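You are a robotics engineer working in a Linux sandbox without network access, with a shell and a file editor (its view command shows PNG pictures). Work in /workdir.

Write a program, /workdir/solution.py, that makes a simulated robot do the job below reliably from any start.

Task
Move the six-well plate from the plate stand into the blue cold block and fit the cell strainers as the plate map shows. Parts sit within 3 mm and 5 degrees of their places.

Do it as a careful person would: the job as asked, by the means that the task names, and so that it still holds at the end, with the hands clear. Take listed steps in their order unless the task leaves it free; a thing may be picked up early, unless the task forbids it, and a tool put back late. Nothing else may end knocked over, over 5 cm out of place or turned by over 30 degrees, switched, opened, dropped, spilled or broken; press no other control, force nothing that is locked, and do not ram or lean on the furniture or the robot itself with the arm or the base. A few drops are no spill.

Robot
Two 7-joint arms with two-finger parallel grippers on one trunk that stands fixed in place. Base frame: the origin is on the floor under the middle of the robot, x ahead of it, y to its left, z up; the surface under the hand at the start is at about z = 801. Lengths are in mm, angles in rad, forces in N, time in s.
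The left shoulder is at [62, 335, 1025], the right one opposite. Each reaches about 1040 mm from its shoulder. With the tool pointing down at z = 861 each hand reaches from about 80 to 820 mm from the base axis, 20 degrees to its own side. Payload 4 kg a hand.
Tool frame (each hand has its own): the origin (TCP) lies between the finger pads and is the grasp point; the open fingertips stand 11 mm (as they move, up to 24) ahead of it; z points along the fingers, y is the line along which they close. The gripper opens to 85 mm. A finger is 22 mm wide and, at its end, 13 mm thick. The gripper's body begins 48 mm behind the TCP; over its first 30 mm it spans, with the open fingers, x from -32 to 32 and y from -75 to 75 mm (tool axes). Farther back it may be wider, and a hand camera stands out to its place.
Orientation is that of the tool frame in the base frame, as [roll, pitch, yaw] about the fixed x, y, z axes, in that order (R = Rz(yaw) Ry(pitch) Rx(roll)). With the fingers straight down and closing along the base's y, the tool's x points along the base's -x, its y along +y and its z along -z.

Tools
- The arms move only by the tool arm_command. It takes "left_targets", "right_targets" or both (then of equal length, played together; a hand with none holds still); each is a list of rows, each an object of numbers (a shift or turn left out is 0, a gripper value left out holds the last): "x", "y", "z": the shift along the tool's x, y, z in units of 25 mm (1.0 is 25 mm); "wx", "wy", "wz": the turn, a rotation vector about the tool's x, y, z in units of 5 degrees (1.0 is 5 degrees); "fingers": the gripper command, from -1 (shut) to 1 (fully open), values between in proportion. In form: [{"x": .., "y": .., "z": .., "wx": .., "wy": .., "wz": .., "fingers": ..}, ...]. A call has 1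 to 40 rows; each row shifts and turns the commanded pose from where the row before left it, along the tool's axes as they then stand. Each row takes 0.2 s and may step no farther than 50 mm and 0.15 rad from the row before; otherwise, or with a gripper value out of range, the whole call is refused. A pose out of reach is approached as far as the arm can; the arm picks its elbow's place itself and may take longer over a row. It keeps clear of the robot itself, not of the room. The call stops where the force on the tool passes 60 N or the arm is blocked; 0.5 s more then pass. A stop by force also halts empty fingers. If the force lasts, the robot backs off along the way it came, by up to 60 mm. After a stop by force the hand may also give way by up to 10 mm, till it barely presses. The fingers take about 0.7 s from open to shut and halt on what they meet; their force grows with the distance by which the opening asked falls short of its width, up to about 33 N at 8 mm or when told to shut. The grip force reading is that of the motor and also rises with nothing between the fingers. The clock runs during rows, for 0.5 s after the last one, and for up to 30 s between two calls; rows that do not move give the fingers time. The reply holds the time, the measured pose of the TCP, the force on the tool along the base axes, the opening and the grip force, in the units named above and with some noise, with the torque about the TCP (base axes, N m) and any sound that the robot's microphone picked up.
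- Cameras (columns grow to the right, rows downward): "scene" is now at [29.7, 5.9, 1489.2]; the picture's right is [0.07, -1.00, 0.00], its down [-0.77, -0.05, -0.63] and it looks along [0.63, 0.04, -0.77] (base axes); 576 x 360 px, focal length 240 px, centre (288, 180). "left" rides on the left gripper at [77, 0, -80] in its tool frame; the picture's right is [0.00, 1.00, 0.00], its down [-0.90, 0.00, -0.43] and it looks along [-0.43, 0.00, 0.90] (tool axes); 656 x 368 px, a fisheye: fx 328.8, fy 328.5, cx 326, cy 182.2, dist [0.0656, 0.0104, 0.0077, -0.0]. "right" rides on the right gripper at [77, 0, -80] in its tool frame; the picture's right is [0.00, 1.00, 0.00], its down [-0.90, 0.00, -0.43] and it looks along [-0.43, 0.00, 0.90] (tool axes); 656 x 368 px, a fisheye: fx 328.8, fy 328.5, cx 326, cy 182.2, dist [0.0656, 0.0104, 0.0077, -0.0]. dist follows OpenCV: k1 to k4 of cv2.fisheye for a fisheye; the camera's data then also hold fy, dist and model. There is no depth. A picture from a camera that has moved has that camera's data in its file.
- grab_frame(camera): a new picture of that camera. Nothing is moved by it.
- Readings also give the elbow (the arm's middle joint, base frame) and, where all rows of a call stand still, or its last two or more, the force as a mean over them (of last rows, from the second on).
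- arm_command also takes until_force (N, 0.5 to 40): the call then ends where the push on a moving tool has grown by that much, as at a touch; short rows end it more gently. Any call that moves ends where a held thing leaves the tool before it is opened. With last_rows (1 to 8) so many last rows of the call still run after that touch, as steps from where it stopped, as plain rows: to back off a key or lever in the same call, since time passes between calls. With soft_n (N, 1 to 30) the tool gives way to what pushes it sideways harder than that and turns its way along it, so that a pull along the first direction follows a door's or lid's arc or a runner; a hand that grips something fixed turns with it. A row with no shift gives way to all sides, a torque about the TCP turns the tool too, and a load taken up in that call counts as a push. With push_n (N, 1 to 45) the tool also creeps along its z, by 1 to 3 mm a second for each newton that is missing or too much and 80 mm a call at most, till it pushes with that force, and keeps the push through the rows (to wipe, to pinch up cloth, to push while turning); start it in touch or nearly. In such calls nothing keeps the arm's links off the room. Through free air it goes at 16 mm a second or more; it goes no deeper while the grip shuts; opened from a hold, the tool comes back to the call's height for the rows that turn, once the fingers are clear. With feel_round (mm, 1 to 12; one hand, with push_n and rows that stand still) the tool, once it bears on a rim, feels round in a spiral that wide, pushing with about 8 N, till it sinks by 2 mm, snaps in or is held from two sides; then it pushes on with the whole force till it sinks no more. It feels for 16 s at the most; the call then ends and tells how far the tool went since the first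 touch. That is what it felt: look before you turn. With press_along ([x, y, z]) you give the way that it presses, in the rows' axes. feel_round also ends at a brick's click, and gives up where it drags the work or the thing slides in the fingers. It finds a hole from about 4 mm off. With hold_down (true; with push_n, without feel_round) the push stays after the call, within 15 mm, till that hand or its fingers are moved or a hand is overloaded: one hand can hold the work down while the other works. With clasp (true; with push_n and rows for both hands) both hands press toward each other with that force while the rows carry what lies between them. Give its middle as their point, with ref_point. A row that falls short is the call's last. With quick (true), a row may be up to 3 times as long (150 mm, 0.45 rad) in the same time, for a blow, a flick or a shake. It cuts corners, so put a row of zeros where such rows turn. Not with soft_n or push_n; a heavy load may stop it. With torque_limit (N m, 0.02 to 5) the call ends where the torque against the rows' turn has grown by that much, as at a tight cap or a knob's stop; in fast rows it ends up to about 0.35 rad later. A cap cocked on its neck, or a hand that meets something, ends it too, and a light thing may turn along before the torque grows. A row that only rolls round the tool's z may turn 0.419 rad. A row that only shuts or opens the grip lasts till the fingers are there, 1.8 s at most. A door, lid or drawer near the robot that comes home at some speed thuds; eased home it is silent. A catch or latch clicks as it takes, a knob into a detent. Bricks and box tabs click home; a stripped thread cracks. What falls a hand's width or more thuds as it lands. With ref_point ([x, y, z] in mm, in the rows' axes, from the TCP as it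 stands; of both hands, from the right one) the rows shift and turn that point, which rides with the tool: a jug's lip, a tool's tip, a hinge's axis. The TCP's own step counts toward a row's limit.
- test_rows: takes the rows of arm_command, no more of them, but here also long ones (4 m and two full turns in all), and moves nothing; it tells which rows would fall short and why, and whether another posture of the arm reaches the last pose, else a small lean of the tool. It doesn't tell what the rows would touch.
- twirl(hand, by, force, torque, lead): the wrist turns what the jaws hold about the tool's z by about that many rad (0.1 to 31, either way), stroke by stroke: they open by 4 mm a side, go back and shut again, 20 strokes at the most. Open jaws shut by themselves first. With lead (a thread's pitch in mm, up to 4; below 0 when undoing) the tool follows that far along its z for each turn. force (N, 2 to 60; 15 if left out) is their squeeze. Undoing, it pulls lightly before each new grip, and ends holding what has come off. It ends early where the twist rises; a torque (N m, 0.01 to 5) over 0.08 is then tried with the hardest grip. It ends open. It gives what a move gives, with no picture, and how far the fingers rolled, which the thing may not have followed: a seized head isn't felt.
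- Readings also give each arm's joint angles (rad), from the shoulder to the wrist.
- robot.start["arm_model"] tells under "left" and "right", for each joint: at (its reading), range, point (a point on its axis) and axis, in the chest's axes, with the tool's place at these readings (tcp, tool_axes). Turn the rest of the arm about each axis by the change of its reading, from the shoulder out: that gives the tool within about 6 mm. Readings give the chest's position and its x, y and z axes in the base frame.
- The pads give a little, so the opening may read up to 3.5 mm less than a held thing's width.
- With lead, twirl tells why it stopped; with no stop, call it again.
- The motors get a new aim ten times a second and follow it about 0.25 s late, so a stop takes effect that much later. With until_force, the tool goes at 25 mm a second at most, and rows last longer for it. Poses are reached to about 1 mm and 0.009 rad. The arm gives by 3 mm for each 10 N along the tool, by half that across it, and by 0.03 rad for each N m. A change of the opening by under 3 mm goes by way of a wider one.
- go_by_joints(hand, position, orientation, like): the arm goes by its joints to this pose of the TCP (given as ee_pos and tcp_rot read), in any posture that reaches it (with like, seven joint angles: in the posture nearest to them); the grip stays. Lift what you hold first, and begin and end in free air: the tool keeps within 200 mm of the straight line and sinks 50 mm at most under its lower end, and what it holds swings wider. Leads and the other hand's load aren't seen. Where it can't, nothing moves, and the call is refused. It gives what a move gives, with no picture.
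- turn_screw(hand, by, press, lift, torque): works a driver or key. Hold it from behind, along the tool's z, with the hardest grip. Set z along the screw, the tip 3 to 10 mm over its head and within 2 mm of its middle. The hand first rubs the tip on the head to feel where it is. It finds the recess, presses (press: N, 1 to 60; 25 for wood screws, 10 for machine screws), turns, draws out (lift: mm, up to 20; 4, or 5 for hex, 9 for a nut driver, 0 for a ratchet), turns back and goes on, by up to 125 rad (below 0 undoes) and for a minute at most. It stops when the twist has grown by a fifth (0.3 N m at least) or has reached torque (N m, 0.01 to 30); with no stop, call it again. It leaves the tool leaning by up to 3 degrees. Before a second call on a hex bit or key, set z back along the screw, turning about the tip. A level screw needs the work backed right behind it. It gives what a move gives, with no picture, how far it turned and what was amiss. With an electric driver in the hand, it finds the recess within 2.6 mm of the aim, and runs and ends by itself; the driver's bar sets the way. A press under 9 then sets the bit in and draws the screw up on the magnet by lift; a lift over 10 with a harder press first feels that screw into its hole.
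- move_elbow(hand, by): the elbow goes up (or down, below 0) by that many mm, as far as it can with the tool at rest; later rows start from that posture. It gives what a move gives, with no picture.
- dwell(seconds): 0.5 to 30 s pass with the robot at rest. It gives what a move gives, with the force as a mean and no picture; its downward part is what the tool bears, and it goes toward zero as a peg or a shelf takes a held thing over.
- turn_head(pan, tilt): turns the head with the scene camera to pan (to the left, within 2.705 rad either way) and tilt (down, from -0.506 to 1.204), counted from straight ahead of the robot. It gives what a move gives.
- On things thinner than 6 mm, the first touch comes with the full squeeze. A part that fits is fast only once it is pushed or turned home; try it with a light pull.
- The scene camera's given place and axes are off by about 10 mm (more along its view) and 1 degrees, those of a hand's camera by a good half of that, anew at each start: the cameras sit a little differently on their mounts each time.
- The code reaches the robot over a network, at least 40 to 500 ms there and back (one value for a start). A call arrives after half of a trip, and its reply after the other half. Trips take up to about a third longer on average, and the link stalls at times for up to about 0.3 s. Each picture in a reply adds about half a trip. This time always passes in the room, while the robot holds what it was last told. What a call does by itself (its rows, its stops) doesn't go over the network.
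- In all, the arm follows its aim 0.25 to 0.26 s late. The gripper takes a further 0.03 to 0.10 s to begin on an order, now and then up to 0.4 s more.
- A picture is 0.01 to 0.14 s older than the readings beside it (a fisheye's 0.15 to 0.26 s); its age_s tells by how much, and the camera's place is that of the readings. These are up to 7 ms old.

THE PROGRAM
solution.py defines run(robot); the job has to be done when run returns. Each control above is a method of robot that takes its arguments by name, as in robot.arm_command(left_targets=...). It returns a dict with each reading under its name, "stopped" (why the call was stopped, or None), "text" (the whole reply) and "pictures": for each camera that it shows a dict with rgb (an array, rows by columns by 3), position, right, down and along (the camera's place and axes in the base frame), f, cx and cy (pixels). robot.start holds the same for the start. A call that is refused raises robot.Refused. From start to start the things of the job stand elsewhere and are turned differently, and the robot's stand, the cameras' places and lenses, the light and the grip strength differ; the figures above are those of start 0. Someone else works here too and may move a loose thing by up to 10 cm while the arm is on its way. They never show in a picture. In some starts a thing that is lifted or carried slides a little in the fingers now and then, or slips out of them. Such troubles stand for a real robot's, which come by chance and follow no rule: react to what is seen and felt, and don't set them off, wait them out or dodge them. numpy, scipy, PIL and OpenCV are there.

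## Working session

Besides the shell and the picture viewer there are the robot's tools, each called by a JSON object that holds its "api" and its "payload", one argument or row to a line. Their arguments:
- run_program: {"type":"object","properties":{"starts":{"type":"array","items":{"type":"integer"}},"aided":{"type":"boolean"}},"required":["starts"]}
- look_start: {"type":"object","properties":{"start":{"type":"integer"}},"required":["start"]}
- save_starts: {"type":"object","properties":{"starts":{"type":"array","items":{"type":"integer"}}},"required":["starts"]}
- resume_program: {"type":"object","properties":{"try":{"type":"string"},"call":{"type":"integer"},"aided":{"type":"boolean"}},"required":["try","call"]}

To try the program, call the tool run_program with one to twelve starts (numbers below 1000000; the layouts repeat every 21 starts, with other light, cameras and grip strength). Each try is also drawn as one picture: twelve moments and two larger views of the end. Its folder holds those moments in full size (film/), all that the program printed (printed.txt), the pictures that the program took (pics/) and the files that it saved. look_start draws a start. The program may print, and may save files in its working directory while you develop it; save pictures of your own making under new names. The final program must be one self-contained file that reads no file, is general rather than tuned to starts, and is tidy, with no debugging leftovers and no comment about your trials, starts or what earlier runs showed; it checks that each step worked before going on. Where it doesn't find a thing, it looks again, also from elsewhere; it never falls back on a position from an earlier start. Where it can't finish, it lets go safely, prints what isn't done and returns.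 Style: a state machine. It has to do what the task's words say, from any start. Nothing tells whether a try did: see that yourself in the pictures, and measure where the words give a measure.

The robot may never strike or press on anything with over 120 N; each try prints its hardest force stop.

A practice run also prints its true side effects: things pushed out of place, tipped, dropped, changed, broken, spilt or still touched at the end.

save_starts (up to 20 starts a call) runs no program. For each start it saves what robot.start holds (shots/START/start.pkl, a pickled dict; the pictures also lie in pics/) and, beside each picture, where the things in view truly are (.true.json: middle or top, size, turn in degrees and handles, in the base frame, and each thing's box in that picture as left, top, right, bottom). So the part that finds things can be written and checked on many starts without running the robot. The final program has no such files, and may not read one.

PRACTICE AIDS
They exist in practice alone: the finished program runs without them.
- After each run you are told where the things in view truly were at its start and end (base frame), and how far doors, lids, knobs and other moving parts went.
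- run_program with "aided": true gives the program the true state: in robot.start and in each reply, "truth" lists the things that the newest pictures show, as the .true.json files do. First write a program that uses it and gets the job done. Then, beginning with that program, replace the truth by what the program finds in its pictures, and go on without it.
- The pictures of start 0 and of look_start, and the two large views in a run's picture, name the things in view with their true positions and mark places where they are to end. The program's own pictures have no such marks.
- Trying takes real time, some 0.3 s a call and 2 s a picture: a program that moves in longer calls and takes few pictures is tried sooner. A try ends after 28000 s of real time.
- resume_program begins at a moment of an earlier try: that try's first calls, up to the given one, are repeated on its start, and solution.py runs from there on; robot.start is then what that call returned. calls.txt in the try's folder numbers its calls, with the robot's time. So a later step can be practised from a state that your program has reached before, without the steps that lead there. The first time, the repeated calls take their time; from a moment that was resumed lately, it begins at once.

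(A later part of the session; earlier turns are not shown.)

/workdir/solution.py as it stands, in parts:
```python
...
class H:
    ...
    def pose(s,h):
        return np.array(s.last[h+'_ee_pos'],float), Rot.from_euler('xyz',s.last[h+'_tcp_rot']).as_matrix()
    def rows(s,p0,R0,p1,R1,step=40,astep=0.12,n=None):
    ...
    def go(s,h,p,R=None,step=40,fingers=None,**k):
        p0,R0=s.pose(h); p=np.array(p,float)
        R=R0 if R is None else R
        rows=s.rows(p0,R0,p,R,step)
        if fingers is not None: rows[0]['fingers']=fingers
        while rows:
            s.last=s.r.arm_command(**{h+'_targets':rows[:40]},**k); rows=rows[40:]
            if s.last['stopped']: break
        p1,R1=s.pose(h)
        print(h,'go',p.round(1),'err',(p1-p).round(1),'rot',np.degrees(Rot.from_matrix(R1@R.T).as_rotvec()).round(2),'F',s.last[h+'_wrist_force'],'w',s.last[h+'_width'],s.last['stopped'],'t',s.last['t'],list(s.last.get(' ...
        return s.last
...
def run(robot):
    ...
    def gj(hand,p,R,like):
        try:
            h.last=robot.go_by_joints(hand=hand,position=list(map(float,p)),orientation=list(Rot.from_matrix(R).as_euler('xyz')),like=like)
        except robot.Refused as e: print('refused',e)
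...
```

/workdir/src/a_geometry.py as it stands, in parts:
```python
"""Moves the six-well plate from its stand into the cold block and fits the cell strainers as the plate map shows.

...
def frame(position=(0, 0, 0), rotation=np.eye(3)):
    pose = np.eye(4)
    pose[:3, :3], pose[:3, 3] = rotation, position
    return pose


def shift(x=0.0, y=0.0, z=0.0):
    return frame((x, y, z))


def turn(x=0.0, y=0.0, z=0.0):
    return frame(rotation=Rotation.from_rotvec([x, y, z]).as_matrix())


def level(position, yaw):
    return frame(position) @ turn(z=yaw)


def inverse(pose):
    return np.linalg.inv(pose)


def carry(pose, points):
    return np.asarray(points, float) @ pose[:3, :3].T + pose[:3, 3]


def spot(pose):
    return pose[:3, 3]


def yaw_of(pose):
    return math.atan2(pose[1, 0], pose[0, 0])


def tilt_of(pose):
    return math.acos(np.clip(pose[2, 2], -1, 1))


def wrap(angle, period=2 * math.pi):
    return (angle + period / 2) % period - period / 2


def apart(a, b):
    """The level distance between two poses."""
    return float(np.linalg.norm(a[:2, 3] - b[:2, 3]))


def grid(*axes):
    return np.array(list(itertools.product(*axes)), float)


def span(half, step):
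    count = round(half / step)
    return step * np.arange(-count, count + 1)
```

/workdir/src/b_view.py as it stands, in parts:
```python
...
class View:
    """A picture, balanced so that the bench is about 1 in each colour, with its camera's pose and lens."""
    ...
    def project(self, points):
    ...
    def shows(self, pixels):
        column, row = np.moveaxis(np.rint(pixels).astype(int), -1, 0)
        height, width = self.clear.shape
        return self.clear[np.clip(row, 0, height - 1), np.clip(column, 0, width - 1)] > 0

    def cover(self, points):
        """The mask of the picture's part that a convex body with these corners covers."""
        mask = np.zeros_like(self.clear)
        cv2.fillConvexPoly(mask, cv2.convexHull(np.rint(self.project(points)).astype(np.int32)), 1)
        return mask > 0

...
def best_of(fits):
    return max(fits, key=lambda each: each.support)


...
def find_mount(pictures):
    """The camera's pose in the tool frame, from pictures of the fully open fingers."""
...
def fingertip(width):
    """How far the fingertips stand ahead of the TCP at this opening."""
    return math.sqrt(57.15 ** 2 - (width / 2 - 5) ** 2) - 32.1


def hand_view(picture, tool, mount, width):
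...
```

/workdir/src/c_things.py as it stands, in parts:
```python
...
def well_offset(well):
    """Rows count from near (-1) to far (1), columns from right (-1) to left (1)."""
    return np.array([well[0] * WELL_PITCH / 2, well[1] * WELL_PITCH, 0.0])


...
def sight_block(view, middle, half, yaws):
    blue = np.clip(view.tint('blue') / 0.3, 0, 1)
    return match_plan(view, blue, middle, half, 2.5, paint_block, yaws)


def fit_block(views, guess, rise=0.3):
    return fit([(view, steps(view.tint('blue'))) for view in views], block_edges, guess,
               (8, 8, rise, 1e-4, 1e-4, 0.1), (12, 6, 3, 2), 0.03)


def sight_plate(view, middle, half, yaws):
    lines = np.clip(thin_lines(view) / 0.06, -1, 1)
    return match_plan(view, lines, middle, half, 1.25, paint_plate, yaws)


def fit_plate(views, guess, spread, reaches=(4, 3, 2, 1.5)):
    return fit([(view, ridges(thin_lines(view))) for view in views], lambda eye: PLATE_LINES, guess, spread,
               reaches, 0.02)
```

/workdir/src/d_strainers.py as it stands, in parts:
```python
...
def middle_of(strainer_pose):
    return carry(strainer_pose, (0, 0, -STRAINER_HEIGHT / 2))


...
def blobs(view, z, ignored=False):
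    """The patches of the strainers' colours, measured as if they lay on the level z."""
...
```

```bash
cd /workdir/src && python - <<'E'
import pickle
st=pickle.load(open('/workdir/shots/0/start.pkl','rb'))
print([j['range'] for j in st['arm_model']['right']['joints']] if 'joints' in st['arm_model']['right'] else st['arm_model']['right'])
print([k for k in st])
E
cat > e_arm.py <<'E'

# ------------------------------------------------------------------------------------------------------ the arms


class Setback(Exception):
    """A step did not work out; the job goes on from a fresh look."""


WRIST_LENGTH = 309.5
WRIST_REACH = (260.0, 720.0)
TRAVEL_Z = BENCH_Z + 95
OPEN = 85.0

Obstacle = namedtuple('Obstacle', 'pose half_x half_y radius')


def tool_pose(position, yaw, lean):
    """Fingers down, with the camera on the side of yaw and the fingers leaning toward that side."""
    return level(position, yaw) @ turn(y=-lean) @ turn(x=math.pi)


def heading(tool):
    return math.atan2(tool[0, 1], -tool[1, 1])


def between(start, end, step):
    """Evenly spaced tool poses up to end. The heading never turns through the side of the robot."""
    swing = heading(end) - heading(start)
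    rest = Rotation.from_matrix((inverse(turn(z=swing) @ start) @ end)[:3, :3]).as_rotvec()
    way = spot(end) - spot(start)
    count = max(1, math.ceil(np.linalg.norm(way) / step), math.ceil((abs(swing) + np.linalg.norm(rest)) / 0.13))
    return [frame(spot(start) + part * way, (turn(z=part * swing) @ start @ turn(*part * rest))[:3, :3])
            for part in np.arange(1, count + 1) / count]


def row_between(start, end):
    change = inverse(start) @ end
    numbers = np.concatenate([spot(change) / 25, Rotation.from_matrix(change[:3, :3]).as_rotvec() / math.radians(5)])
    return dict(zip(('x', 'y', 'z', 'wx', 'wy', 'wz'), map(float, numbers)))


def clearance(tool, width, obstacles):
    """How far the hand at this pose and opening stays from the obstacles, each of which ends at its pose's level."""
    sides = width / 2 + np.array([0, 6.5, 13])
    points = carry(tool, np.vstack([
        grid(span(11, 5.5), [*sides, *-sides], fingertip(width) - np.arange(0, 45, 5)),
        grid(span(32, 16), span(75, 15), (-48, -78)),
        grid(span(48, 16), span(48, 16), (-110, -150)),
        grid((60, 80, 100), span(24, 12), (-62, -100))]))
    gaps = [points[:, 2].min() - BENCH_Z]
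    for pose, half_x, half_y, radius in obstacles:
        local = carry(inverse(pose), points)
        beside = np.linalg.norm(np.maximum(np.abs(local[:, :2]) - (half_x, half_y), 0), axis=1) - radius
        gaps.append(np.maximum(beside, local[:, 2]).min())
    return min(gaps)


class Arm:
    """One arm with its gripper and camera. It keeps the commanded pose, from which each row steps on."""

    def __init__(self, robot, side):
        self.robot, self.side, self.reading = robot, side, robot.start
        self.outward = 1 if side == 'left' else -1
        self.shoulder = np.array([62.0, 335.0 * self.outward, 1025.0])
        self.aim = self.pose
        self.mount = NOMINAL_MOUNT
        self.hold = None

    @property
    def pose(self):
        rotation = Rotation.from_euler('xyz', self.reading[self.side + '_tcp_rot']).as_matrix()
        return frame(self.reading[self.side + '_ee_pos'], rotation)

    @property
    def width(self):
        return self.reading[self.side + '_width']

    def bearing(self, point):
        return math.atan2(point[1] - self.shoulder[1], point[0] - self.shoulder[0])

    def wrist_offset(self, tool):
        return carry(tool, (0, 0, -WRIST_LENGTH)) - self.shoulder

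    def reaches(self, tool):
        return WRIST_REACH[0] <= np.linalg.norm(self.wrist_offset(tool)) <= WRIST_REACH[1]

    def brought_in(self, tool):
        """The pose, shifted on its level just so far that the arm reaches it."""
        offset = self.wrist_offset(tool)
        length = np.clip(np.linalg.norm(offset), *WRIST_REACH)
        scale = math.sqrt(max(length ** 2 - offset[2] ** 2, 0)) / max(math.hypot(*offset[:2]), 1)
        return shift(*offset[:2] * (scale - 1)) @ tool

    def command(self, rows, **options):
        self.reading = self.robot.arm_command(**{self.side + '_targets': rows}, **options)

    def play(self, poses, step, width=None, **options):
        """Runs through the poses on straight lines; tells why it stopped early, or None."""
        path = [self.aim]
        for pose in poses:
            path += between(path[-1], pose, step)
        rows = [row_between(*pair) for pair in zip(path, path[1:])]
        if width is not None:
            rows[0]['fingers'] = 2 * width / OPEN - 1
        for first in range(0, len(rows), 40):
            self.command(rows[first:first + 40], **options)
            if self.reading['stopped']:
                break
        error = inverse(path[-1]) @ self.pose
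        arrived = np.linalg.norm(spot(error)) < 2.5 and Rotation.from_matrix(error[:3, :3]).magnitude() < 0.025
        self.aim = path[-1] if arrived and not self.reading['stopped'] else self.pose
        return self.reading['stopped']

    def go(self, *poses, width=None):
        step = 45 if self.hold is None else 28
        stopped = self.play(poses, step, width)
        if not stopped and self.aim is not poses[-1] and 2.5 <= math.dist(spot(self.pose), spot(poses[-1])) < 30:
            stopped = self.play(poses[-1:], step)
        if stopped:
            raise Setback(f'the {self.side} arm was stopped: {stopped}')
        if math.dist(spot(self.pose), spot(poses[-1])) > 12:
            raise Setback(f'the {self.side} arm fell short')

    def travel(self, pose, width=None, floor=TRAVEL_Z):
        """Goes up, across at no less than floor, and down."""
        ways = [shift(z=floor - end[2, 3]) @ end for end in (self.aim, pose) if end[2, 3] < floor - 1]
        self.go(*ways, pose, width=width)

    def settle(self, pose):
        """Takes out what is left of the level error to a pose close by."""
        for _ in range(2):
            error = spot(pose)[:2] - spot(self.pose)[:2]
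            if np.linalg.norm(error) > 0.5:
                self.go(shift(*error) @ self.aim)

    def rise(self, by):
        self.go(shift(z=by) @ self.aim)

    def lower(self, by, force):
        """Goes straight down until it touches; tells whether it was stopped."""
        return bool(self.play([shift(z=-by) @ self.aim], 5, until_force=force))

    def grip(self, width):
        self.command([{'fingers': 2 * width / OPEN - 1}])

    def release(self, width):
        self.hold = None
        self.grip(width)

    def stand_by(self):
        """Goes by its joints to an elbow-up posture at its own side, with the camera outward."""
        bearing = 0.0 if self.side == 'left' else -0.3
        pose = tool_pose((420, 300, 1150), 0, 0.3) if self.side == 'left' else tool_pose((420, -450, 1100), -0.3, 0.2)
        orientation = Rotation.from_matrix(pose[:3, :3]).as_euler('xyz').tolist()
        try:
            self.reading = self.robot.go_by_joints(hand=self.side, position=spot(pose).tolist(),
                                                   orientation=orientation, like=[bearing, 0.3, 0, 1.5, 0, 1.2, 0])
        except self.robot.Refused as refusal:
            raise Setback(f'the {self.side} arm found no way to its side: {refusal}') from refusal
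        self.aim = self.pose

    def picture(self):
        self.reading = self.robot.dwell(seconds=0.5)
        return self.robot.grab_frame(camera=self.side)['pictures'][self.side]

    def look(self):
        picture = self.picture()
        return hand_view(picture, self.pose, self.mount, self.width)

    def look_at(self, point, distance, yaw=None, lean=0.3):
        """Looks at a point from this distance. Without a yaw the hand keeps its attitude, as for a held thing."""
        attitude = frame(rotation=self.aim[:3, :3]) if yaw is None else tool_pose((0, 0, 0), yaw, lean)
        focus = carry(attitude @ self.mount @ turn(x=0.14), (0, 0, distance))
        self.travel(self.brought_in(frame(point - focus) @ attitude), width=OPEN if self.hold is None else None)
        return self.look()

E
cat > f_job.py <<'E'

# ------------------------------------------------------------------------------------------------------- the job


# In this order each well leaves the fingers room beside it.
FITTING_ORDER = [(-1, 1), (-1, -1), (-1, 0), (1, 0), (1, 1), (1, -1)]
STRAINER_PROUD = 11.7
FIXED = 1e-4


def plate_grip(plate, lean):
    """The tool's pose with its fingertips in the two outer wells of the near row."""
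    depth = max(9.0, 11 * math.sin(lean) + 3.5)
    ahead = (depth + 11 * math.sin(lean)) * math.tan(lean) / 2
    return plate @ tool_pose((ahead - WELL_PITCH / 2, 0, -depth), 0, lean) @ shift(z=-fingertip(55))


def strainer_grip(top, yaw, lean):
    """The tool's pose with its fingertips on the collar of a standing strainer."""
    return level(top, yaw) @ tool_pose((4, 0, 11 * math.sin(lean) - 9), 0, lean) @ shift(z=-fingertip(30))


def well_name(well):
    return ('A' if well[0] > 0 else 'B') + str(2 - well[1])


def strainer_obstacle(strainer):
    return Obstacle(frame(spot(strainer.pose)), 0, 0, STRAINER_RADIUS)


class Job:
    """The state machine: each state is a method that does one step, checks it and returns the next state."""

    def __init__(self, robot):
        self.robot = robot
        self.left, self.right = Arm(robot, 'left'), Arm(robot, 'right')
        self.block = self.bench = self.plate = self.map = None
        self.plate_seated = False
        self.loose, self.fitted = [], {}
        self.well = self.colour = None

    def run(self):
        state, visits = self.get_ready, Counter()
        while state is not None:
            visits[state, self.well] += 1
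            if visits[state, self.well] > 6:
                state = self.give_up
            print(f"{state.__name__.replace('_', ' ')}")
            try:
                state = state()
            except Setback as setback:
                print(setback)
                state = self.recover

    # Getting ready

    def get_ready(self):
        for arm in (self.right, self.left):
            arm.stand_by()
            mount = find_mount([self.robot.start['pictures'][arm.side], arm.picture()])
            if mount.support < 0.7:
                raise Setback(f'the {arm.side} camera does not show its fingers clearly')
            arm.mount = mount.pose
            dbg('mount', mount.support, m6(mount.pose))
        return self.find_block

    def scene_views(self):
        for pan in (0.0, -0.5, 0.5):
            self.robot.turn_head(pan=pan, tilt=0.9)
            picture = self.robot.grab_frame(camera='scene')['pictures']['scene']
            axes = np.column_stack([picture['right'], picture['down'], picture['along']])
            yield View(picture, frame(picture['position'], axes))

    def block_in(self, view, middle, half):
        sighting = sight_block(view, np.array([*middle[:2], BENCH_Z + BLOCK_HEIGHT]), half, span(math.pi / 2, 0.1))
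        dbg('sight block', sighting)
        return sighting.pose if sighting.support > 0.25 else None

    def block_guesses(self, arm):
        if self.block is not None:
            yield self.block
            view = arm.look_at(spot(self.block), 340, self.bench_yaw(arm))
            yield self.block_in(view, spot(self.block), 200)
        for view in self.scene_views():
            yield self.block_in(view, (480, 0), 400)

    def bench_yaw(self, arm):
        return yaw_of(self.bench) if arm.hold is None else None

    def locate_block(self, arm):
        """Finds the block with this arm's camera and returns a view from right above it."""
        for guess in self.block_guesses(arm):
            for _ in range(3):
                if guess is None:
                    break
                view = arm.look_at(spot(guess), 200, yaw_of(guess) if arm.hold is None else None)
                aimed, guess = guess, self.block_in(view, spot(guess), 130)
                if guess is not None and apart(guess, aimed) < 30:
                    block = fit_block([view], guess)
                    dbg('block', block)
                    if block.support > 0.6:
                        self.block = level(spot(block.pose), wrap(yaw_of(block.pose), math.pi))
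                        return view
                    break
        raise Setback('the cold block is not to be seen')

    def find_block(self):
        self.locate_block(self.left)
        self.bench = self.block
        return self.read_map

    def read_map(self):
        for x, y in ((20, 130), (20, -130), (120, 200), (-40, 260), (120, 0)):
            view = self.left.look_at(carry(self.bench, (x, y, 0)), 320, yaw_of(self.bench))
            first = read_map(view, yaw_of(self.bench))
            if first is not None:
                second = read_map(self.left.look_at(spot(first.pose), 240, yaw_of(self.bench)), yaw_of(self.bench))
                if second is not None and second.colours == first.colours:
                    self.map = second
                    print(', '.join(f'{well_name(well)} {colour}' for well, colour in self.map.colours.items()))
                    return self.find_plate
        raise Setback('the plate map is not to be read')

    # The plate

    def plate_in(self, view, middle, half):
        sighting = sight_plate(view, middle, half, yaw_of(self.bench) + span(math.pi / 2, 0.075))
        plate = fit_plate([view], sighting.pose, (3, 3, 5, 0.01, 0.01, 0.05))
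        dbg('sight plate', sighting, plate)
        return plate.pose if plate.support > 0.5 else None

    def find_plate(self):
        top = BENCH_Z + STAND_HEIGHT + PLATE_HEIGHT
        self.left.travel(tool_pose((420, 280, top + 110), 0.2, 0.9))
        for yaw in (0.2, -0.3, 0.7):
            self.left.go(tool_pose((470, 300, top + 130), yaw, 1.15))
            view = self.left.look()
            for z in (0, -15, 15):
                self.plate = self.plate_in(view, carry(level((470, 300, top + z), yaw), (280, 0, 0)), 260)
                if self.plate is not None:
                    return self.take_plate
        raise Setback('the plate is not to be seen')

    def take_plate(self):
        arm, yaw = self.left, yaw_of(self.plate)
        views = [arm.look_at(spot(self.plate), 330, yaw, 1.05)]
        self.plate = self.plate_in(views[0], spot(self.plate), 130)
        if self.plate is None:
            return self.find_plate
        views.append(arm.look_at(spot(self.plate), 240, yaw, 0.85))
        for close in (False, True):
            plate = fit_plate(views, self.plate, (3, 3, 4, 0.02, 0.02, 0.04))
            latest = fit_plate(views[-1:], plate.pose, np.full(6, FIXED), (2,))
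            dbg('plate', plate, latest.support)
            if latest.support < 0.4:
                arm.rise(40)
                return self.take_plate
            self.plate = plate.pose
            leans = [lean for lean in np.arange(0.2, 0.8, 0.02) if arm.reaches(shift(z=25) @ plate_grip(self.plate, lean))]
            if not leans:
                raise Setback('the plate is out of reach')
            grip = plate_grip(self.plate, leans[0])
            arm.go(shift(z=22) @ grip, width=66)
            if not close:
                views.append(arm.look())
        arm.settle(grip)
        arm.lower(arm.pose[2, 3] - grip[2, 3], 6)
        dbg('at plate', spot(arm.pose) - spot(grip))
        if arm.pose[2, 3] > grip[2, 3] + 3:
            raise Setback('the fingers did not get into the wells')
        hold = inverse(arm.pose) @ self.plate
        arm.grip(0)
        dbg('width', arm.width)
        if not 47 < arm.width < 57:
            arm.release(66)
            raise Setback('the fingers missed the plate')
        arm.hold = hold
        arm.play([shift(z=20) @ arm.aim], 8)
        return self.carry_plate

    def check_plate_hold(self, view):
        """Measures how the plate sits in the fingers now."""
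        arm = self.left
        expected = arm.pose @ arm.hold
        spread = (2, 1, 2, 0.03, 0.06, 0.02)
        plate = fit_plate([view], expected, spread, (8, 4, 2, 1.5))
        dbg('plate in hand', plate.support, e6(plate.pose, expected), arm.width)
        if arm.width < 40 or plate.support < 0.4:
            raise Setback('the plate is not in the fingers as it should be')
        arm.hold = inverse(arm.pose) @ plate.pose

    def seat_pose(self, above):
        return self.block @ shift(z=PLATE_HEIGHT + above) @ inverse(self.left.hold)

    def carry_plate(self):
        arm = self.left
        self.check_plate_hold(arm.look())
        back = arm.pose @ arm.hold @ shift(x=-130) @ inverse(arm.hold)
        arm.go(back, self.seat_pose(70))
        return self.seat_plate

    def seat_plate(self):
        arm = self.left
        self.check_plate_hold(self.locate_block(arm))
        arm.go(self.seat_pose(50), self.seat_pose(14))
        view = arm.look()
        self.check_plate_hold(view)
        block = fit_block([view], self.block)
        dbg('block', block, e6(block.pose, self.block))
        if block.support < 0.5:
            arm.rise(40)
            return self.seat_plate
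        self.block = block.pose
        arm.go(self.seat_pose(14))
        arm.settle(self.seat_pose(0))
        touched = arm.lower(19, 5)
        dbg('seat', touched, spot(arm.pose) - spot(self.seat_pose(0)))
        if arm.pose[2, 3] > self.seat_pose(3.5)[2, 3]:
            arm.rise(40)
            return self.seat_plate
        arm.release(66)
        arm.rise(45)
        return self.check_plate

    def seated_plate(self, view):
        seat = self.block @ shift(z=PLATE_HEIGHT)
        plate = fit_plate([view], seat, (2, 2, 2, 0.02, 0.02, 0.02), (6, 3, 2, 1.5))
        off = inverse(seat) @ plate.pose
        dbg('seated plate', plate.support, e6(plate.pose, seat))
        if plate.support > 0.45 and np.linalg.norm(spot(off)) < 3 and tilt_of(off) < 0.035:
            return level(spot(plate.pose), yaw_of(plate.pose))
        return None

    def check_plate(self):
        self.plate = self.seated_plate(self.locate_block(self.left))
        if self.plate is None:
            raise Setback('the plate does not sit in the block')
        self.plate_seated = True
        self.left.go(tool_pose((380, 200, 1130), 0, 0.2), tool_pose((300, 450, 1150), 0.3, 0.2))
        return self.inspect_wells

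    # The strainers

    def well_pose(self, well):
        return self.plate @ frame(well_offset(well) + STRAINER_PROUD * UP)

    def inspect_wells(self):
        view = self.locate_block(self.right)
        plate = self.seated_plate(view)
        if plate is None:
            raise Setback('the plate does not sit in the block')
        self.plate, self.fitted = plate, {}
        for well in WELLS:
            place = self.well_pose(well)
            fits = {colour: fit_strainer([view], colour, [place], grid(span(3, 1), span(3, 1), [0]),
                                         (2, 2, 1.5, 0.06, 0.06, FIXED)) for colour in HUES}
            colour = max(fits, key=lambda colour: fits[colour].support)
            if fits[colour].support > 0.3:
                dbg('well', well, colour, fits[colour].support, e6(fits[colour].pose, place))
            if fits[colour].support > 0.5:
                self.fitted[well] = Strainer(colour, fits[colour].pose)
        empty = [well for well in FITTING_ORDER if well not in self.fitted]
        if not empty:
            return self.finish
        self.well, self.colour = empty[0], self.map.colours[empty[0]]
        return self.take_strainer if self.wanted() else self.find_strainers

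    def wanted(self):
        return [strainer for strainer in self.loose if strainer.colour == self.colour]

    def note_strainers(self, view):
        """Replaces what is known of the loose strainers in this view by what it shows."""
        block = grid((-54, 54), (-76, 76), (-BLOCK_HEIGHT, 0))
        load = grid((-40, 40), (-60, 60), (PLATE_HEIGHT + STRAINER_PROUD,))
        ignored = view.cover(carry(self.block, np.vstack([block, load])))
        seen = []
        for blob in blobs(view, BENCH_Z + 16, ignored):
            if 18 < blob.diameter < 60 and self.right.reaches(strainer_grip(blob.middle, self.right.bearing(blob.middle), 0.0)) or 18 < blob.diameter < 60:
                found = fit_strainer([view], blob.colour, [frame(blob.middle + 15 * UP)], grid(span(12, 1), span(12, 1), [0]),
                                     (3, 3, 2, FIXED, FIXED, FIXED))
                if blob.solidity < 0.9:
                    dbg('blob', blob, found)
                if found.support > 0.6 and all(apart(found.pose, other.pose) > 20 for other in seen):
                    seen.append(Strainer(blob.colour, found.pose))
        hidden = [strainer for strainer in self.loose if all(apart(strainer.pose, other.pose) > 20 for other in seen)
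                  and not view.shows(view.project(carry(strainer.pose, STRAINER_BODY))).all()]
        self.loose = seen + hidden

    def find_strainers(self):
        for x, y in ((40, -170), (40, 40), (40, -360), (150, -170), (-70, -170), (150, 80), (-70, 80), (150, -380)):
            self.note_strainers(self.right.look_at(carry(self.bench, (x, y, 0)), 330, yaw_of(self.bench)))
            if self.wanted():
                return self.take_strainer
        raise Setback(f'no loose {self.colour} strainer is to be seen')

    def obstacles(self, besides):
        others = [strainer for strainer in self.loose + list(self.fitted.values()) if apart(strainer.pose, besides) > 10]
        return [*map(strainer_obstacle, others), Obstacle(self.block @ shift(z=8), *BLOCK_HALF, 0),
                Obstacle(self.plate, *PLATE_HALF, 0), Obstacle(self.map.pose @ shift(7, 0, 16), 48, 72, 0)]

    def choose_grip(self, pose):
        """The heading, lean and opening that leave the fingers most room round a standing strainer."""
        arm, top, obstacles, options = self.right, spot(pose), self.obstacles(pose), []
        for swing in span(math.pi / 2, math.pi / 12):
            yaw = arm.bearing(top) + swing
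            leans = [lean for lean in np.arange(0, 0.6, 0.03) if arm.reaches(shift(z=55) @ strainer_grip(top, yaw, lean))]
            for lean, width in itertools.product(leans[:1], (48, 38)):
                room = clearance(strainer_grip(top, yaw, lean), width, obstacles)
                options.append((min(room, 7) - abs(swing) - 6 * lean + width / 8, room, yaw, lean, width))
        if not options or max(options)[1] < 0.5:
            raise Setback('there is no room to take the strainer')
        dbg('grip', np.array(max(options)))
        return max(options)[2:]

    def take_strainer(self):
        arm = self.right
        target = min(self.wanted(), key=lambda strainer: apart(strainer.pose, self.block)).pose
        above = arm.look_at(middle_of(target), 200, arm.bearing(spot(target)))
        self.note_strainers(above)
        near = [strainer.pose for strainer in self.wanted() if apart(strainer.pose, target) < 30]
        if not near:
            return self.take_strainer if self.wanted() else self.find_strainers
        target = near[0]
        yaw, lean, width = self.choose_grip(target)
        hover = strainer_grip(spot(target), yaw, lean)
        arm.go(shift(z=55) @ hover, shift(z=22) @ hover, width=width)
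        close = arm.look()
        found = fit_strainer([above, close], self.colour, [target], grid(span(3, 1), span(3, 1), [0]),
                             (3, 3, 3, FIXED, FIXED, FIXED))
        dbg('strainer', found, e6(found.pose, target))
        if found.support < 0.65:
            arm.rise(40)
            return self.take_strainer
        grip = strainer_grip(spot(found.pose), yaw, lean)
        arm.settle(grip)
        arm.lower(arm.pose[2, 3] - grip[2, 3], 4)
        dbg('at strainer', spot(arm.pose) - spot(grip))
        if arm.pose[2, 3] > grip[2, 3] + 3:
            raise Setback('the fingers met something above the strainer')
        hold = inverse(arm.pose) @ level(spot(found.pose), yaw)
        hold[1, 3] = 0
        arm.grip(0)
        self.loose = [strainer for strainer in self.loose if apart(strainer.pose, target) > 10]
        dbg('width', arm.width)
        if not 26 < arm.width < 35:
            arm.release(width)
            raise Setback('the fingers missed the strainer')
        arm.hold = hold
        return self.fit_strainer

    def check_strainer_hold(self, view):
        """Measures how the strainer sits in the fingers now, and strikes it from the view."""
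        arm = self.right
        expected = arm.pose @ arm.hold
        spread = (3, 1, 3, 0.02, 0.1, FIXED)
        found = fit_strainer([view], self.colour, [expected], grid(span(2, 1), [0], span(2, 1)), spread)
        if found.support < 0.68:
            found = best_of([found, fit_strainer([view], self.colour, [expected @ turn(y=tilt) for tilt in span(0.6, 0.1)],
                                                 grid(span(12, 1), [0], span(12, 1)), spread)])
        dbg('strainer in hand', found.support, e6(found.pose, expected), arm.width)
        if arm.width < 20 or found.support < 0.5:
            raise Setback('the strainer is not in the fingers as it should be')
        arm.hold = inverse(arm.pose) @ found.pose
        view.clear[view.cover(carry(found.pose, STRAINER_BODY))] = 0

    def fitting_pose(self, yaw, above):
        return level(spot(self.well_pose(self.well)) + above * UP, yaw) @ inverse(self.right.hold)

    def choose_fitting_yaw(self):
        neighbours = [Obstacle(self.well_pose(well), 0, 0, STRAINER_RADIUS + 1) for well in self.fitted]

        def merit(swing):
            tool = self.fitting_pose(yaw_of(self.plate) + swing, 0)
            return min(clearance(tool, 37, neighbours), 5) - abs(swing) / 2 - 100 * (not self.right.reaches(tool))

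        swing = max(span(math.pi / 2, math.pi / 24), key=merit)
        dbg('fitting yaw', math.degrees(swing), merit(swing))
        return yaw_of(self.plate) + swing

    def fit_strainer(self):
        arm = self.right
        yaw = self.choose_fitting_yaw()
        hover = self.fitting_pose(yaw, 40)
        arm.travel(hover, floor=hover[2, 3])
        for _ in range(2):
            view = arm.look()
            self.check_strainer_hold(view)
            for well in self.fitted:
                view.clear[view.cover(carry(self.well_pose(well), STRAINER_BODY))] = 0
            plate = fit_plate([view], self.plate, (2, 2, 0.7, 0.003, 0.003, 0.015), (6, 3, 2, 1.5))
            dbg('plate', plate.support, e6(plate.pose, self.plate))
            if plate.support < 0.55:
                return self.follow_block
            self.plate = level(spot(plate.pose), yaw_of(plate.pose))
            arm.go(self.fitting_pose(yaw, 22))
        arm.settle(self.fitting_pose(yaw, 0))
        dbg('aim', spot(arm.pose) - spot(self.fitting_pose(yaw, 0)))
        touched = arm.lower(26, 3)
        dbg('fit', touched, spot(arm.pose) - spot(self.fitting_pose(yaw, 0)))
        if arm.pose[2, 3] > self.fitting_pose(yaw, 4)[2, 3]:
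            return self.fit_strainer
        arm.release(37)
        arm.rise(45)
        return self.inspect_wells

    def follow_block(self):
        arm = self.right
        arm.rise(30)
        view = self.locate_block(arm)
        self.check_strainer_hold(view)
        plate = self.seated_plate(view)
        if plate is None:
            raise Setback('the plate does not sit in the block')
        self.plate = plate
        return self.fit_strainer

    # Ending

    def recover(self):
        arm = self.right if self.plate_seated else self.left
        dbg('recover', arm.width, arm.pose[:3, 3], arm.reading['text'])
        if arm.hold is not None and arm.width > 20:
            return self.give_up
        arm.release(66)
        arm.rise(40)
        arm.look()
        return self.inspect_wells if self.plate_seated else self.give_up

    def finish(self):
        self.right.rise(80)
        print('The plate sits in the cold block, with its strainers as the map shows.')

    def give_up(self):
        print('Not done.')


def run(robot):
    Job(robot).run()
E
cat > ../dev/hooks.py <<'E'


# ---- development hooks
import builtins, time
_LOG = open('log.txt', 'a', buffering=1)
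np.set_printoptions(suppress=True, precision=2, linewidth=250)
def _f(x):
    if isinstance(x, Fit): return f'Fit({_f(x.pose)} s={x.support:.2f})'
    if isinstance(x, Blob): return f'{x.colour} {x.middle[:2].round()} d={x.diameter:.0f} sol={x.solidity:.2f}'
    if isinstance(x, np.ndarray) and x.shape == (4, 4): return f'{spot(x).round(1)} yaw {math.degrees(yaw_of(x)):.1f} tilt {math.degrees(tilt_of(x)):.1f}'
    if isinstance(x, (float, np.floating)): return f'{x:.2f}'
    if isinstance(x, (list, tuple)): return '(' + ', '.join(map(_f, x)) + ')'
    return str(x)
def dbg(*a): _LOG.write('    ' + ' '.join(map(_f, a)) + '\n')
def print(*a): _LOG.write(f'[{_N[0]}] ' + ' '.join(map(str, a)) + '\n')
def e6(p, t):
    d = inverse(t) @ p; return np.r_[spot(d), np.degrees(Rotation.from_matrix(d[:3, :3]).as_rotvec())].round(1)
def m6(m): return e6(m, NOMINAL_MOUNT)
_N = [0]
class _Spy:
    def __init__(s, r): s._r = r; s.start = r.start; s.Refused = r.Refused; s.seen = None; s.last = r.start
    def __getattr__(s, name):
        def call(**k):
            out = getattr(s._r, name)(**k); _N[0] += 1
            if 't' in out: s.last = out
            odd = [x for x in out if 'reach' in x or 'sound' in x or 'heard' in x]
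            if odd or (out.get('stopped') and 'until_force' not in k): dbg('!!', _N[0], name, out.get('stopped'), [(x, out[x]) for x in odd])
            if name == 'grab_frame':
                import pickle
                pickle.dump(dict(out, state={a: b for a, b in s.last.items() if a != 'pictures'}), open(f'p{_N[0]:03d}.pkl', 'wb'))
                dbg('pic', _N[0], k['camera'], 't', s.last['t'])
            return out
        return call
_run = run
def run(robot):
    t = time.process_time()
    try: _run(_Spy(robot))
    finally: dbg('cpu', time.process_time() - t)
E
cat > ../dev/build.sh <<'E'
#!/bin/bash
cd /workdir
if [ "$1" = final ]; then cat src/[a-z]_*.py | python dev/strip.py > solution.py; else cat src/[a-z]_*.py dev/hooks.py > solution.py; fi
python -m py_compile solution.py && rm -rf __pycache__ && wc -l solution.py
E
chmod +x ../dev/build.sh && ../dev/build.sh
```

```text
{'at': [0.47089, -0.01187, 0.01047, 1.21929, 0.00017, 1.93417, 2.68135], 'range': [[-3.05433, 3.05433], [-2.19911, 2.19911], [-3.05433, 3.05433], [0.03491, 2.53073], [-3.05433, 3.05433], [-2.04204, 2.04204], [-3.05433, 3.05433]], 'point': [[60.0, -330.0, -128.4], [62.4, -334.8, 0.0], [63.1, -341.6, 210.4], [58.0, -337.0, 420.7], [229.8, -244.8, 494.8], [318.4, -200.6, 532.5], [318.3, -200.5, 365.0]], 'axis': [[0.0, 0.0, 1.0], [-0.4537, 0.8911, 0.0], [0.0106, 0.0054, -0.9999], [-0.4443, 0.8959, 0.0001], [-0.8374, -0.4153, -0.3554], [-0.4443, 0.8959, 0.0], [0.0, 0.0, 1.0]], 'slides': [False, False, False, False, False, False, False], 'tcp': [318.3, -200.5, 223.0], 'tool_axes': [[-1.0, -0.0001, 0.0], [-0.0001, 1.0, 0.0], [0.0, 0.0, -1.0]]}
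['stopped', 'text', 't', 'left_ee_pos', 'left_tcp_rot', 'left_wrist_force', 'left_torque', 'left_width', 'left_finger_force', 'left_joint angles', 'left_elbow', 'right_ee_pos', 'right_tcp_rot', 'right_wrist_force', 'right_torque', 'right_width', 'right_finger_force', 'right_joint angles', 'right_elbow', 'chest position', 'chest axes', 'head pan, tilt', 'pictures', 'arm_model']
1139 solution.py
```

{"api": "run_program", "payload": {
  "starts": [21,22]
}}

```text
start 21: the program ran to its end; ended at 317 s after 242 calls; force stops 0; side effects: none; picture: runs/008_start21/film.png
truly, at the start (base frame, mm): six-well plate with thermometer strip middle [793.0, 260.0, 1059.0], turned -90.0 degrees; cell strainer middle [448.0, -32.0, 814.0], turned -32.0 degrees; cell strainer middle [303.0, -223.0, 814.0], turned 50.0 degrees; cell strainer middle [411.0, 165.0, 814.0], turned 117.0 degrees; cell strainer middle [447.0, -120.0, 814.0], turned 11.0 degrees; cell strainer middle [216.0, 35.0, 814.0], turned 87.0 degrees; cell strainer middle [401.0, -275.0, 814.0], turned -39.0 degrees; cold block middle [310.0, 60.0, 811.0], turned -90.0 degrees; strainer tray middle [329.0, -110.0, 804.0], turned -90.0 degrees; print head lever middle [700.0, -108.0, 994.0], turned to -0.0 degrees (shut 0.0, open 85.0)
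truly, at the end (base frame, mm): six-well plate with thermometer strip middle [311.0, 60.0, 825.0], turned -90.0 degrees; cell strainer middle [292.0, 21.0, 833.0], turned -71.0 degrees; cell strainer middle [329.0, 99.0, 833.0], turned 70.0 degrees; cell strainer middle [292.0, 61.0, 833.0], turned -5.0 degrees; cell strainer middle [331.0, 60.0, 833.0], turned -17.0 degrees; cell strainer middle [331.0, 20.0, 833.0], turned 4.0 degrees; cell strainer middle [292.0, 98.0, 833.0], turned -47.0 degrees; cold block middle [310.0, 60.0, 811.0], turned -90.0 degrees; plate map middle [280.0, 245.0, 816.0], turned -81.0 degrees; strainer tray middle [329.0, -110.0, 804.0], turned -90.0 degrees; emergency stop button middle [525.0, 481.0, 897.0], slid to 0.0 (shut 0.0, open 6.0)
truly, parts that move: print head lever turns from 0 (shut) to 85 (open) degrees: -0 at the start, -0 to -0 on the way, -0 at the end; labeller power switch turns from 0 (shut) to 60 (open) degrees: 60 at the start, 60 to 60 on the way, 60 at the end; reset button slides from 0 (shut) to 4 (open) mm: -0 at the start, -0 to -0 on the way, -0 at the end; feed button slides from 0 (shut) to 4 (open) mm: -0 at the start, -0 to -0 on the way, -0 at the end; apply button slides from 0 (shut) to 4 (open) mm: -0 at the start, -0 to -0 on the way, -0 at the end; printer cover turns from 0 (shut) to 165 (open) degrees: -0 at the start, -0 to -0 on the way, -0 at the end; emergency stop button slides from 0 (shut) to 6 (open) mm: 0 at the start, 0 to 0 on the way, 0 at the end; plate stand nest slides from 0 (shut) to 25 (open) mm: -0 at the start, -0 to -0 on the way, -0 at the end

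start 22: the program ran to its end; ended at 317 s after 226 calls; force stops 0; side effects: none; picture: runs/008_start22/film.png
truly, at the start (base frame, mm): six-well plate with thermometer strip middle [695.0, 356.0, 1059.0], turned -45.0 degrees; cell strainer middle [798.0, -286.0, 814.0], turned -39.0 degrees; cell strainer middle [637.0, -264.0, 818.0], turned 48.0 degrees; cell strainer middle [636.0, -94.0, 814.0], turned 99.0 degrees; cell strainer middle [661.0, -179.0, 818.0], turned -160.0 degrees; cell strainer middle [516.0, -19.0, 814.0], turned 51.0 degrees; cell strainer middle [733.0, -314.0, 814.0], turned 50.0 degrees; emergency stop button middle [349.0, 322.0, 897.0], slid to 0.0 (shut 0.0, open 6.0); plate map middle [419.0, 64.0, 816.0], turned -15.0 degrees
truly, at the end (base frame, mm): six-well plate with thermometer strip middle [496.0, -127.0, 825.0], turned -45.0 degrees; cell strainer middle [482.0, -85.0, 833.0], turned 47.0 degrees; cell strainer middle [510.0, -169.0, 833.0], turned 86.0 degrees; cell strainer middle [483.0, -141.0, 833.0], turned 54.0 degrees; cell strainer middle [511.0, -113.0, 833.0], turned -129.0 degrees; cell strainer middle [538.0, -141.0, 833.0], turned 16.0 degrees; cell strainer middle [455.0, -113.0, 833.0], turned 93.0 degrees; cold block middle [495.0, -127.0, 811.0], turned -45.0 degrees; strainer tray middle [629.0, -234.0, 804.0], turned -45.0 degrees; emergency stop button middle [349.0, 322.0, 897.0], slid to 0.0 (shut 0.0, open 6.0); plate map middle [419.0, 64.0, 816.0], turned -15.0 degrees; height clamp lever middle [662.0, 401.0, 978.0], turned to 0.0 degrees (shut 0.0, open 80.0); plate stand nest middle [694.0, 355.0, 1018.0], slid to -0.0 (shut 0.0, open 25.0)
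truly, parts that move: emergency stop button slides from 0 (shut) to 6 (open) mm: 0 at the start, 0 to 0 on the way, 0 at the end; plate stand nest slides from 0 (shut) to 25 (open) mm: -0 at the start, -0 to -0 on the way, -0 at the end; height clamp lever turns from 0 (shut) to 80 (open) degrees: 0 at the start, 0 to 0 on the way, 0 at the end; plate stand column slides from 0 (shut) to 10 (open) mm: 0 at the start, 0 to 0 on the way, 0 at the end; front foot clamp lever turns from 0 (shut) to 80 (open) degrees: 0 at the start, 0 to 0 on the way, 0 at the end; applicator swing arm turns from 0 (shut) to 104 (open) degrees: -0 at the start, -0 to -0 on the way, -0 at the end; print head lever turns from 0 (shut) to 85 (open) degrees: -0 at the start, -0 to -0 on the way, -0 at the end; applicator pad slides from 0 (shut) to 90 (open) mm: 0 at the start, 0 to 0 on the way, 0 at the end
```

```bash
cd /workdir && grep -v ' pic ' runs/008_start21/log.txt | head -90; tail -22 runs/008_start21/log.txt; grep -c . runs/008_start22/log.txt; grep -E '!!|recover' runs/008_start2*/log.txt
```

```text
[0] get ready
    mount 0.96 [ 2.7 -1.1 -4.8  0.   0.2  0.2]
    mount 0.93 [-6.5  2.7  6.7 -0.2  0.5  0.2]
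[6] find block
    sight block Fit([290.   62.5 815. ] yaw 0.0 tilt 0.0 s=0.67)
    sight block Fit([310.  60. 815.] yaw 0.0 tilt 0.0 s=0.81)
    block Fit([310.2  60.  814.7] yaw 0.0 tilt 0.0 s=1.00)
[12] read map
[18] A1 blue, A2 yellow, A3 purple, B1 purple, B2 yellow, B3 blue
[18] find plate
    sight plate Fit([ 795.7  260.6 1068.3] yaw 0.0 tilt 0.0 s=0.69) Fit([ 792.8  260.6 1070.1] yaw 0.2 tilt 0.0 s=0.75)
[23] take plate
    sight plate Fit([ 792.8  260.6 1070.1] yaw 0.0 tilt 0.0 s=0.49) Fit([ 793.8  260.5 1068.7] yaw 0.2 tilt 0.1 s=0.76)
    plate Fit([ 793.2  260.4 1069. ] yaw 0.1 tilt 0.0 s=0.78) 0.80
    plate Fit([ 793.1  260.2 1069. ] yaw 0.1 tilt 0.2 s=0.74) 0.67
    at plate [-0.24  0.93  0.79]
    width 52.10
[40] carry plate
    plate in hand 0.78 [ 0.1  0.9 -0.9 -0.   0.1 -0. ] 52.10
[43] seat plate
    sight block Fit([310.2  60.  815. ] yaw 0.0 tilt 0.0 s=0.65)
    block Fit([310.1  59.7 814.5] yaw 0.1 tilt 0.0 s=0.88)
    plate in hand 0.77 [ 0.  0.  0. -0. -0.  0.] 52.10
    plate in hand 0.86 [ 0.  -0.  -0.1  0.1  0.1  0. ] 52.10
    block Fit([310.   59.7 815.3] yaw 0.2 tilt 0.0 s=0.75) [-0.2 -0.   0.8 -0.  -0.   0.1]
    seat True [ 0.22 -0.55 -0.65]
[56] check plate
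    sight block Fit([310.   59.7 815. ] yaw 0.0 tilt 0.0 s=0.60)
    block Fit([310.   59.7 814.3] yaw -0.0 tilt 0.0 s=1.00)
    seated plate 0.86 [ 0.3 -0.6  0.3 -0.1 -0.2  0.1]
[60] inspect wells
    sight block Fit([310.   59.7 815. ] yaw 0.0 tilt 0.0 s=0.59)
    block Fit([310.2  59.7 814.5] yaw 0.1 tilt 0.0 s=1.00)
    seated plate 0.84 [ 0.3 -0.6  0.3 -0.1 -0.2  0.2]
    well (1, 1) blue 0.40 [ 0.6  0.1  1.9 -1.   1.1  0. ]
    well (1, -1) blue 0.40 [ 0.   0.3  1.3 -0.1  0.2  0. ]
    well (-1, 1) blue 0.35 [ 0.6  0.7  3.1 -2.9 -0.3  0. ]
    well (-1, 0) blue 0.30 [ 1.8 -0.7 -0.4  3.1  2.2  0. ]
    well (-1, -1) blue 0.37 [ 0.5  0.4  1.1 -0.2  0.3 -0. ]
[64] find strainers
    blob blue [450. -31.] d=35 sol=0.62 Fit([447.7 -32.6 830. ] yaw 0.0 tilt 0.0 s=0.79)
    blob blue [ 303. -225.] d=35 sol=0.62 Fit([ 304.4 -222.5  831.3] yaw -0.0 tilt 0.0 s=0.78)
    blob yellow [ 449. -120.] d=35 sol=0.68 Fit([ 447.2 -119.7  831.3] yaw -0.0 tilt 0.0 s=0.82)
    blob yellow [411. 167.] d=40 sol=0.82 Fit([410.6 163.4 828.4] yaw 0.0 tilt 0.0 s=0.78)
    blob purple [ 403. -279.] d=35 sol=0.57 Fit([ 401.1 -273.9  832.8] yaw -0.0 tilt 0.0 s=0.88)
[67] take strainer
    blob blue [448. -28.] d=44 sol=0.82 Fit([447.5 -33.5 829.3] yaw -0.0 tilt 0.0 s=0.89)
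    blob blue [ 302. -224.] d=34 sol=0.62 Fit([ 303.6 -223.   828.6] yaw -0.0 tilt 0.0 s=0.93)
    blob yellow [ 448. -117.] d=41 sol=0.79 Fit([ 447.  -120.7  829.7] yaw -0.0 tilt 0.0 s=0.90)
    blob purple [ 401. -275.] d=33 sol=0.45 Fit([ 401.  -275.2  831.4] yaw -0.0 tilt 0.0 s=0.81)
    grip [13.   24.79  0.17  0.   48.  ]
    strainer Fit([ 400.9 -275.2  829.3] yaw -0.0 tilt 0.0 s=0.80) [-0.  -0.  -2.1  0.   0.  -0. ]
    at strainer [ 0.32  0.12 -1.87]
    width 31.00
[79] fit strainer
    fitting yaw 0.00 5.00
    strainer in hand 0.78 [-0.4  0.2 -0.6 -0.1  1.5 -0. ] 31.00
    plate 0.81 [-0.   0.2  0.2  0.  -0.1  0. ]
    strainer in hand 0.76 [-0.9  0.  -1.5 -0.2 -0.4 -0. ] 31.00
    plate 0.81 [ 0.  -0.4  0.1  0.  -0.1 -0. ]
    aim [ 0.33  0.79 23.39]
    fit True [-0.07 -0.41 -1.11]
[91] inspect wells
    sight block Fit([310.2  59.7 815. ] yaw 0.0 tilt 0.0 s=0.56)
    block Fit([310.3  59.9 814.4] yaw 0.1 tilt 0.0 s=1.00)
    seated plate 0.81 [ 0.7 -0.7  0.3 -0.1 -0.3  0. ]
    well (1, 1) blue 0.40 [-0.3  0.1  1.3 -0.7 -0.3 -0. ]
    well (1, -1) blue 0.38 [-0.5  0.5  2.3 -0.  -0.5 -0. ]
    well (-1, 1) purple 0.74 [ 0.8 -1.1  2.   0.4  0.4  0. ]
    well (-1, -1) blue 0.42 [ 0.3 -0.5  1.   1.3 -0.1  0. ]
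[95] take strainer
    blob blue [448. -32.] d=33 sol=0.51 Fit([447.6 -32.2 830.5] yaw 0.0 tilt 0.0 s=0.76)
    blob yellow [408. 165.] d=39 sol=0.76 Fit([411.1 162.7 830.6] yaw 0.0 tilt 0.0 s=0.93)
    blob yellow [ 447. -122.] d=37 sol=0.63 Fit([ 447.3 -118.3  831.7] yaw -0.0 tilt 0.0 s=0.86)
    grip [13.   23.84  0.67  0.   48.  ]
    strainer Fit([447.7 -32.2 828.8] yaw 0.0 tilt 0.0 s=0.82) [ 0.1 -0.  -1.7 -0.   0.   0. ]
    at strainer [-0.38  0.38 -1.13]
    width 30.60
[107] fit strainer
    fitting yaw 0.00 5.00
    strainer in hand 0.75 [ 0.2 -0.1  0.2 -0.1  0.7 -0. ] 30.60
    plate 0.84 [ 0.  -0.3  0.1 -0.3 -0.1  0.1]
    strainer in hand 0.78 [-0.1  0.  -0.1 -0.   0.1 -0. ] 30.60
    plate 0.86 [-0.4  0.1  0.1 -0.2 -0.1 -0. ]
    aim [ 0.25  0.14 22.28]
    fit True [1.15 0.24 0.48]
[119] inspect wells
    sight block Fit([310.3  59.9 815. ] yaw 0.0 tilt 0.0 s=0.56)
    block Fit([310.1  59.8 814.5] yaw 0.2 tilt 0.0 s=1.00)
    seated plate 0.80 [ 0.7 -0.5  0.2 -0.1 -0.3 -0. ]
    pic 228 right t 297.60
    strainer in hand 0.72 [-1.7  0.2 -1.4 -1.   0.8  0. ] 31.00
    plate 0.85 [-0.1 -0.3 -0.2 -0.  -0.1 -0.1]
    pic 231 right t 300.20
    strainer in hand 0.82 [ 0.1  0.   0.1  0.2 -0.1 -0. ] 31.00
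    plate 0.86 [-0.   0.1  0.1 -0.  -0.1 -0. ]
    aim [-0.06  0.04 22.8 ]
    fit True [0.64 0.04 0.1 ]
[238] inspect wells
    pic 241 right t 313.10
    sight block Fit([310.2  59.9 815. ] yaw 0.0 tilt 0.0 s=0.42)
    block Fit([310.4  59.9 814.3] yaw 0.1 tilt 0.0 s=1.00)
    seated plate 0.73 [ 0.7 -0.3  0.2 -0.  -0.2 -0. ]
    well (1, 1) blue 0.76 [-0.9 -0.1  1.8  0.3 -0.  -0. ]
    well (1, 0) yellow 0.90 [ 0.8  0.1  1.3  0.1 -1.   0. ]
    well (1, -1) purple 0.72 [ 0.6  0.2  2.6  0.1 -0.4  0. ]
    well (-1, 1) purple 0.70 [ 0.8 -0.9  2.2  0.5 -0.  -0. ]
    well (-1, 0) yellow 0.92 [ 0.2  1.   1.4  0.3  0.2 -0. ]
    well (-1, -1) blue 0.74 [ 1.   0.7  1.8 -0.9  0.3 -0. ]
[241] finish
[242] The plate sits in the cold block, with its strainers as the map shows.
    cpu 35.99
269
```

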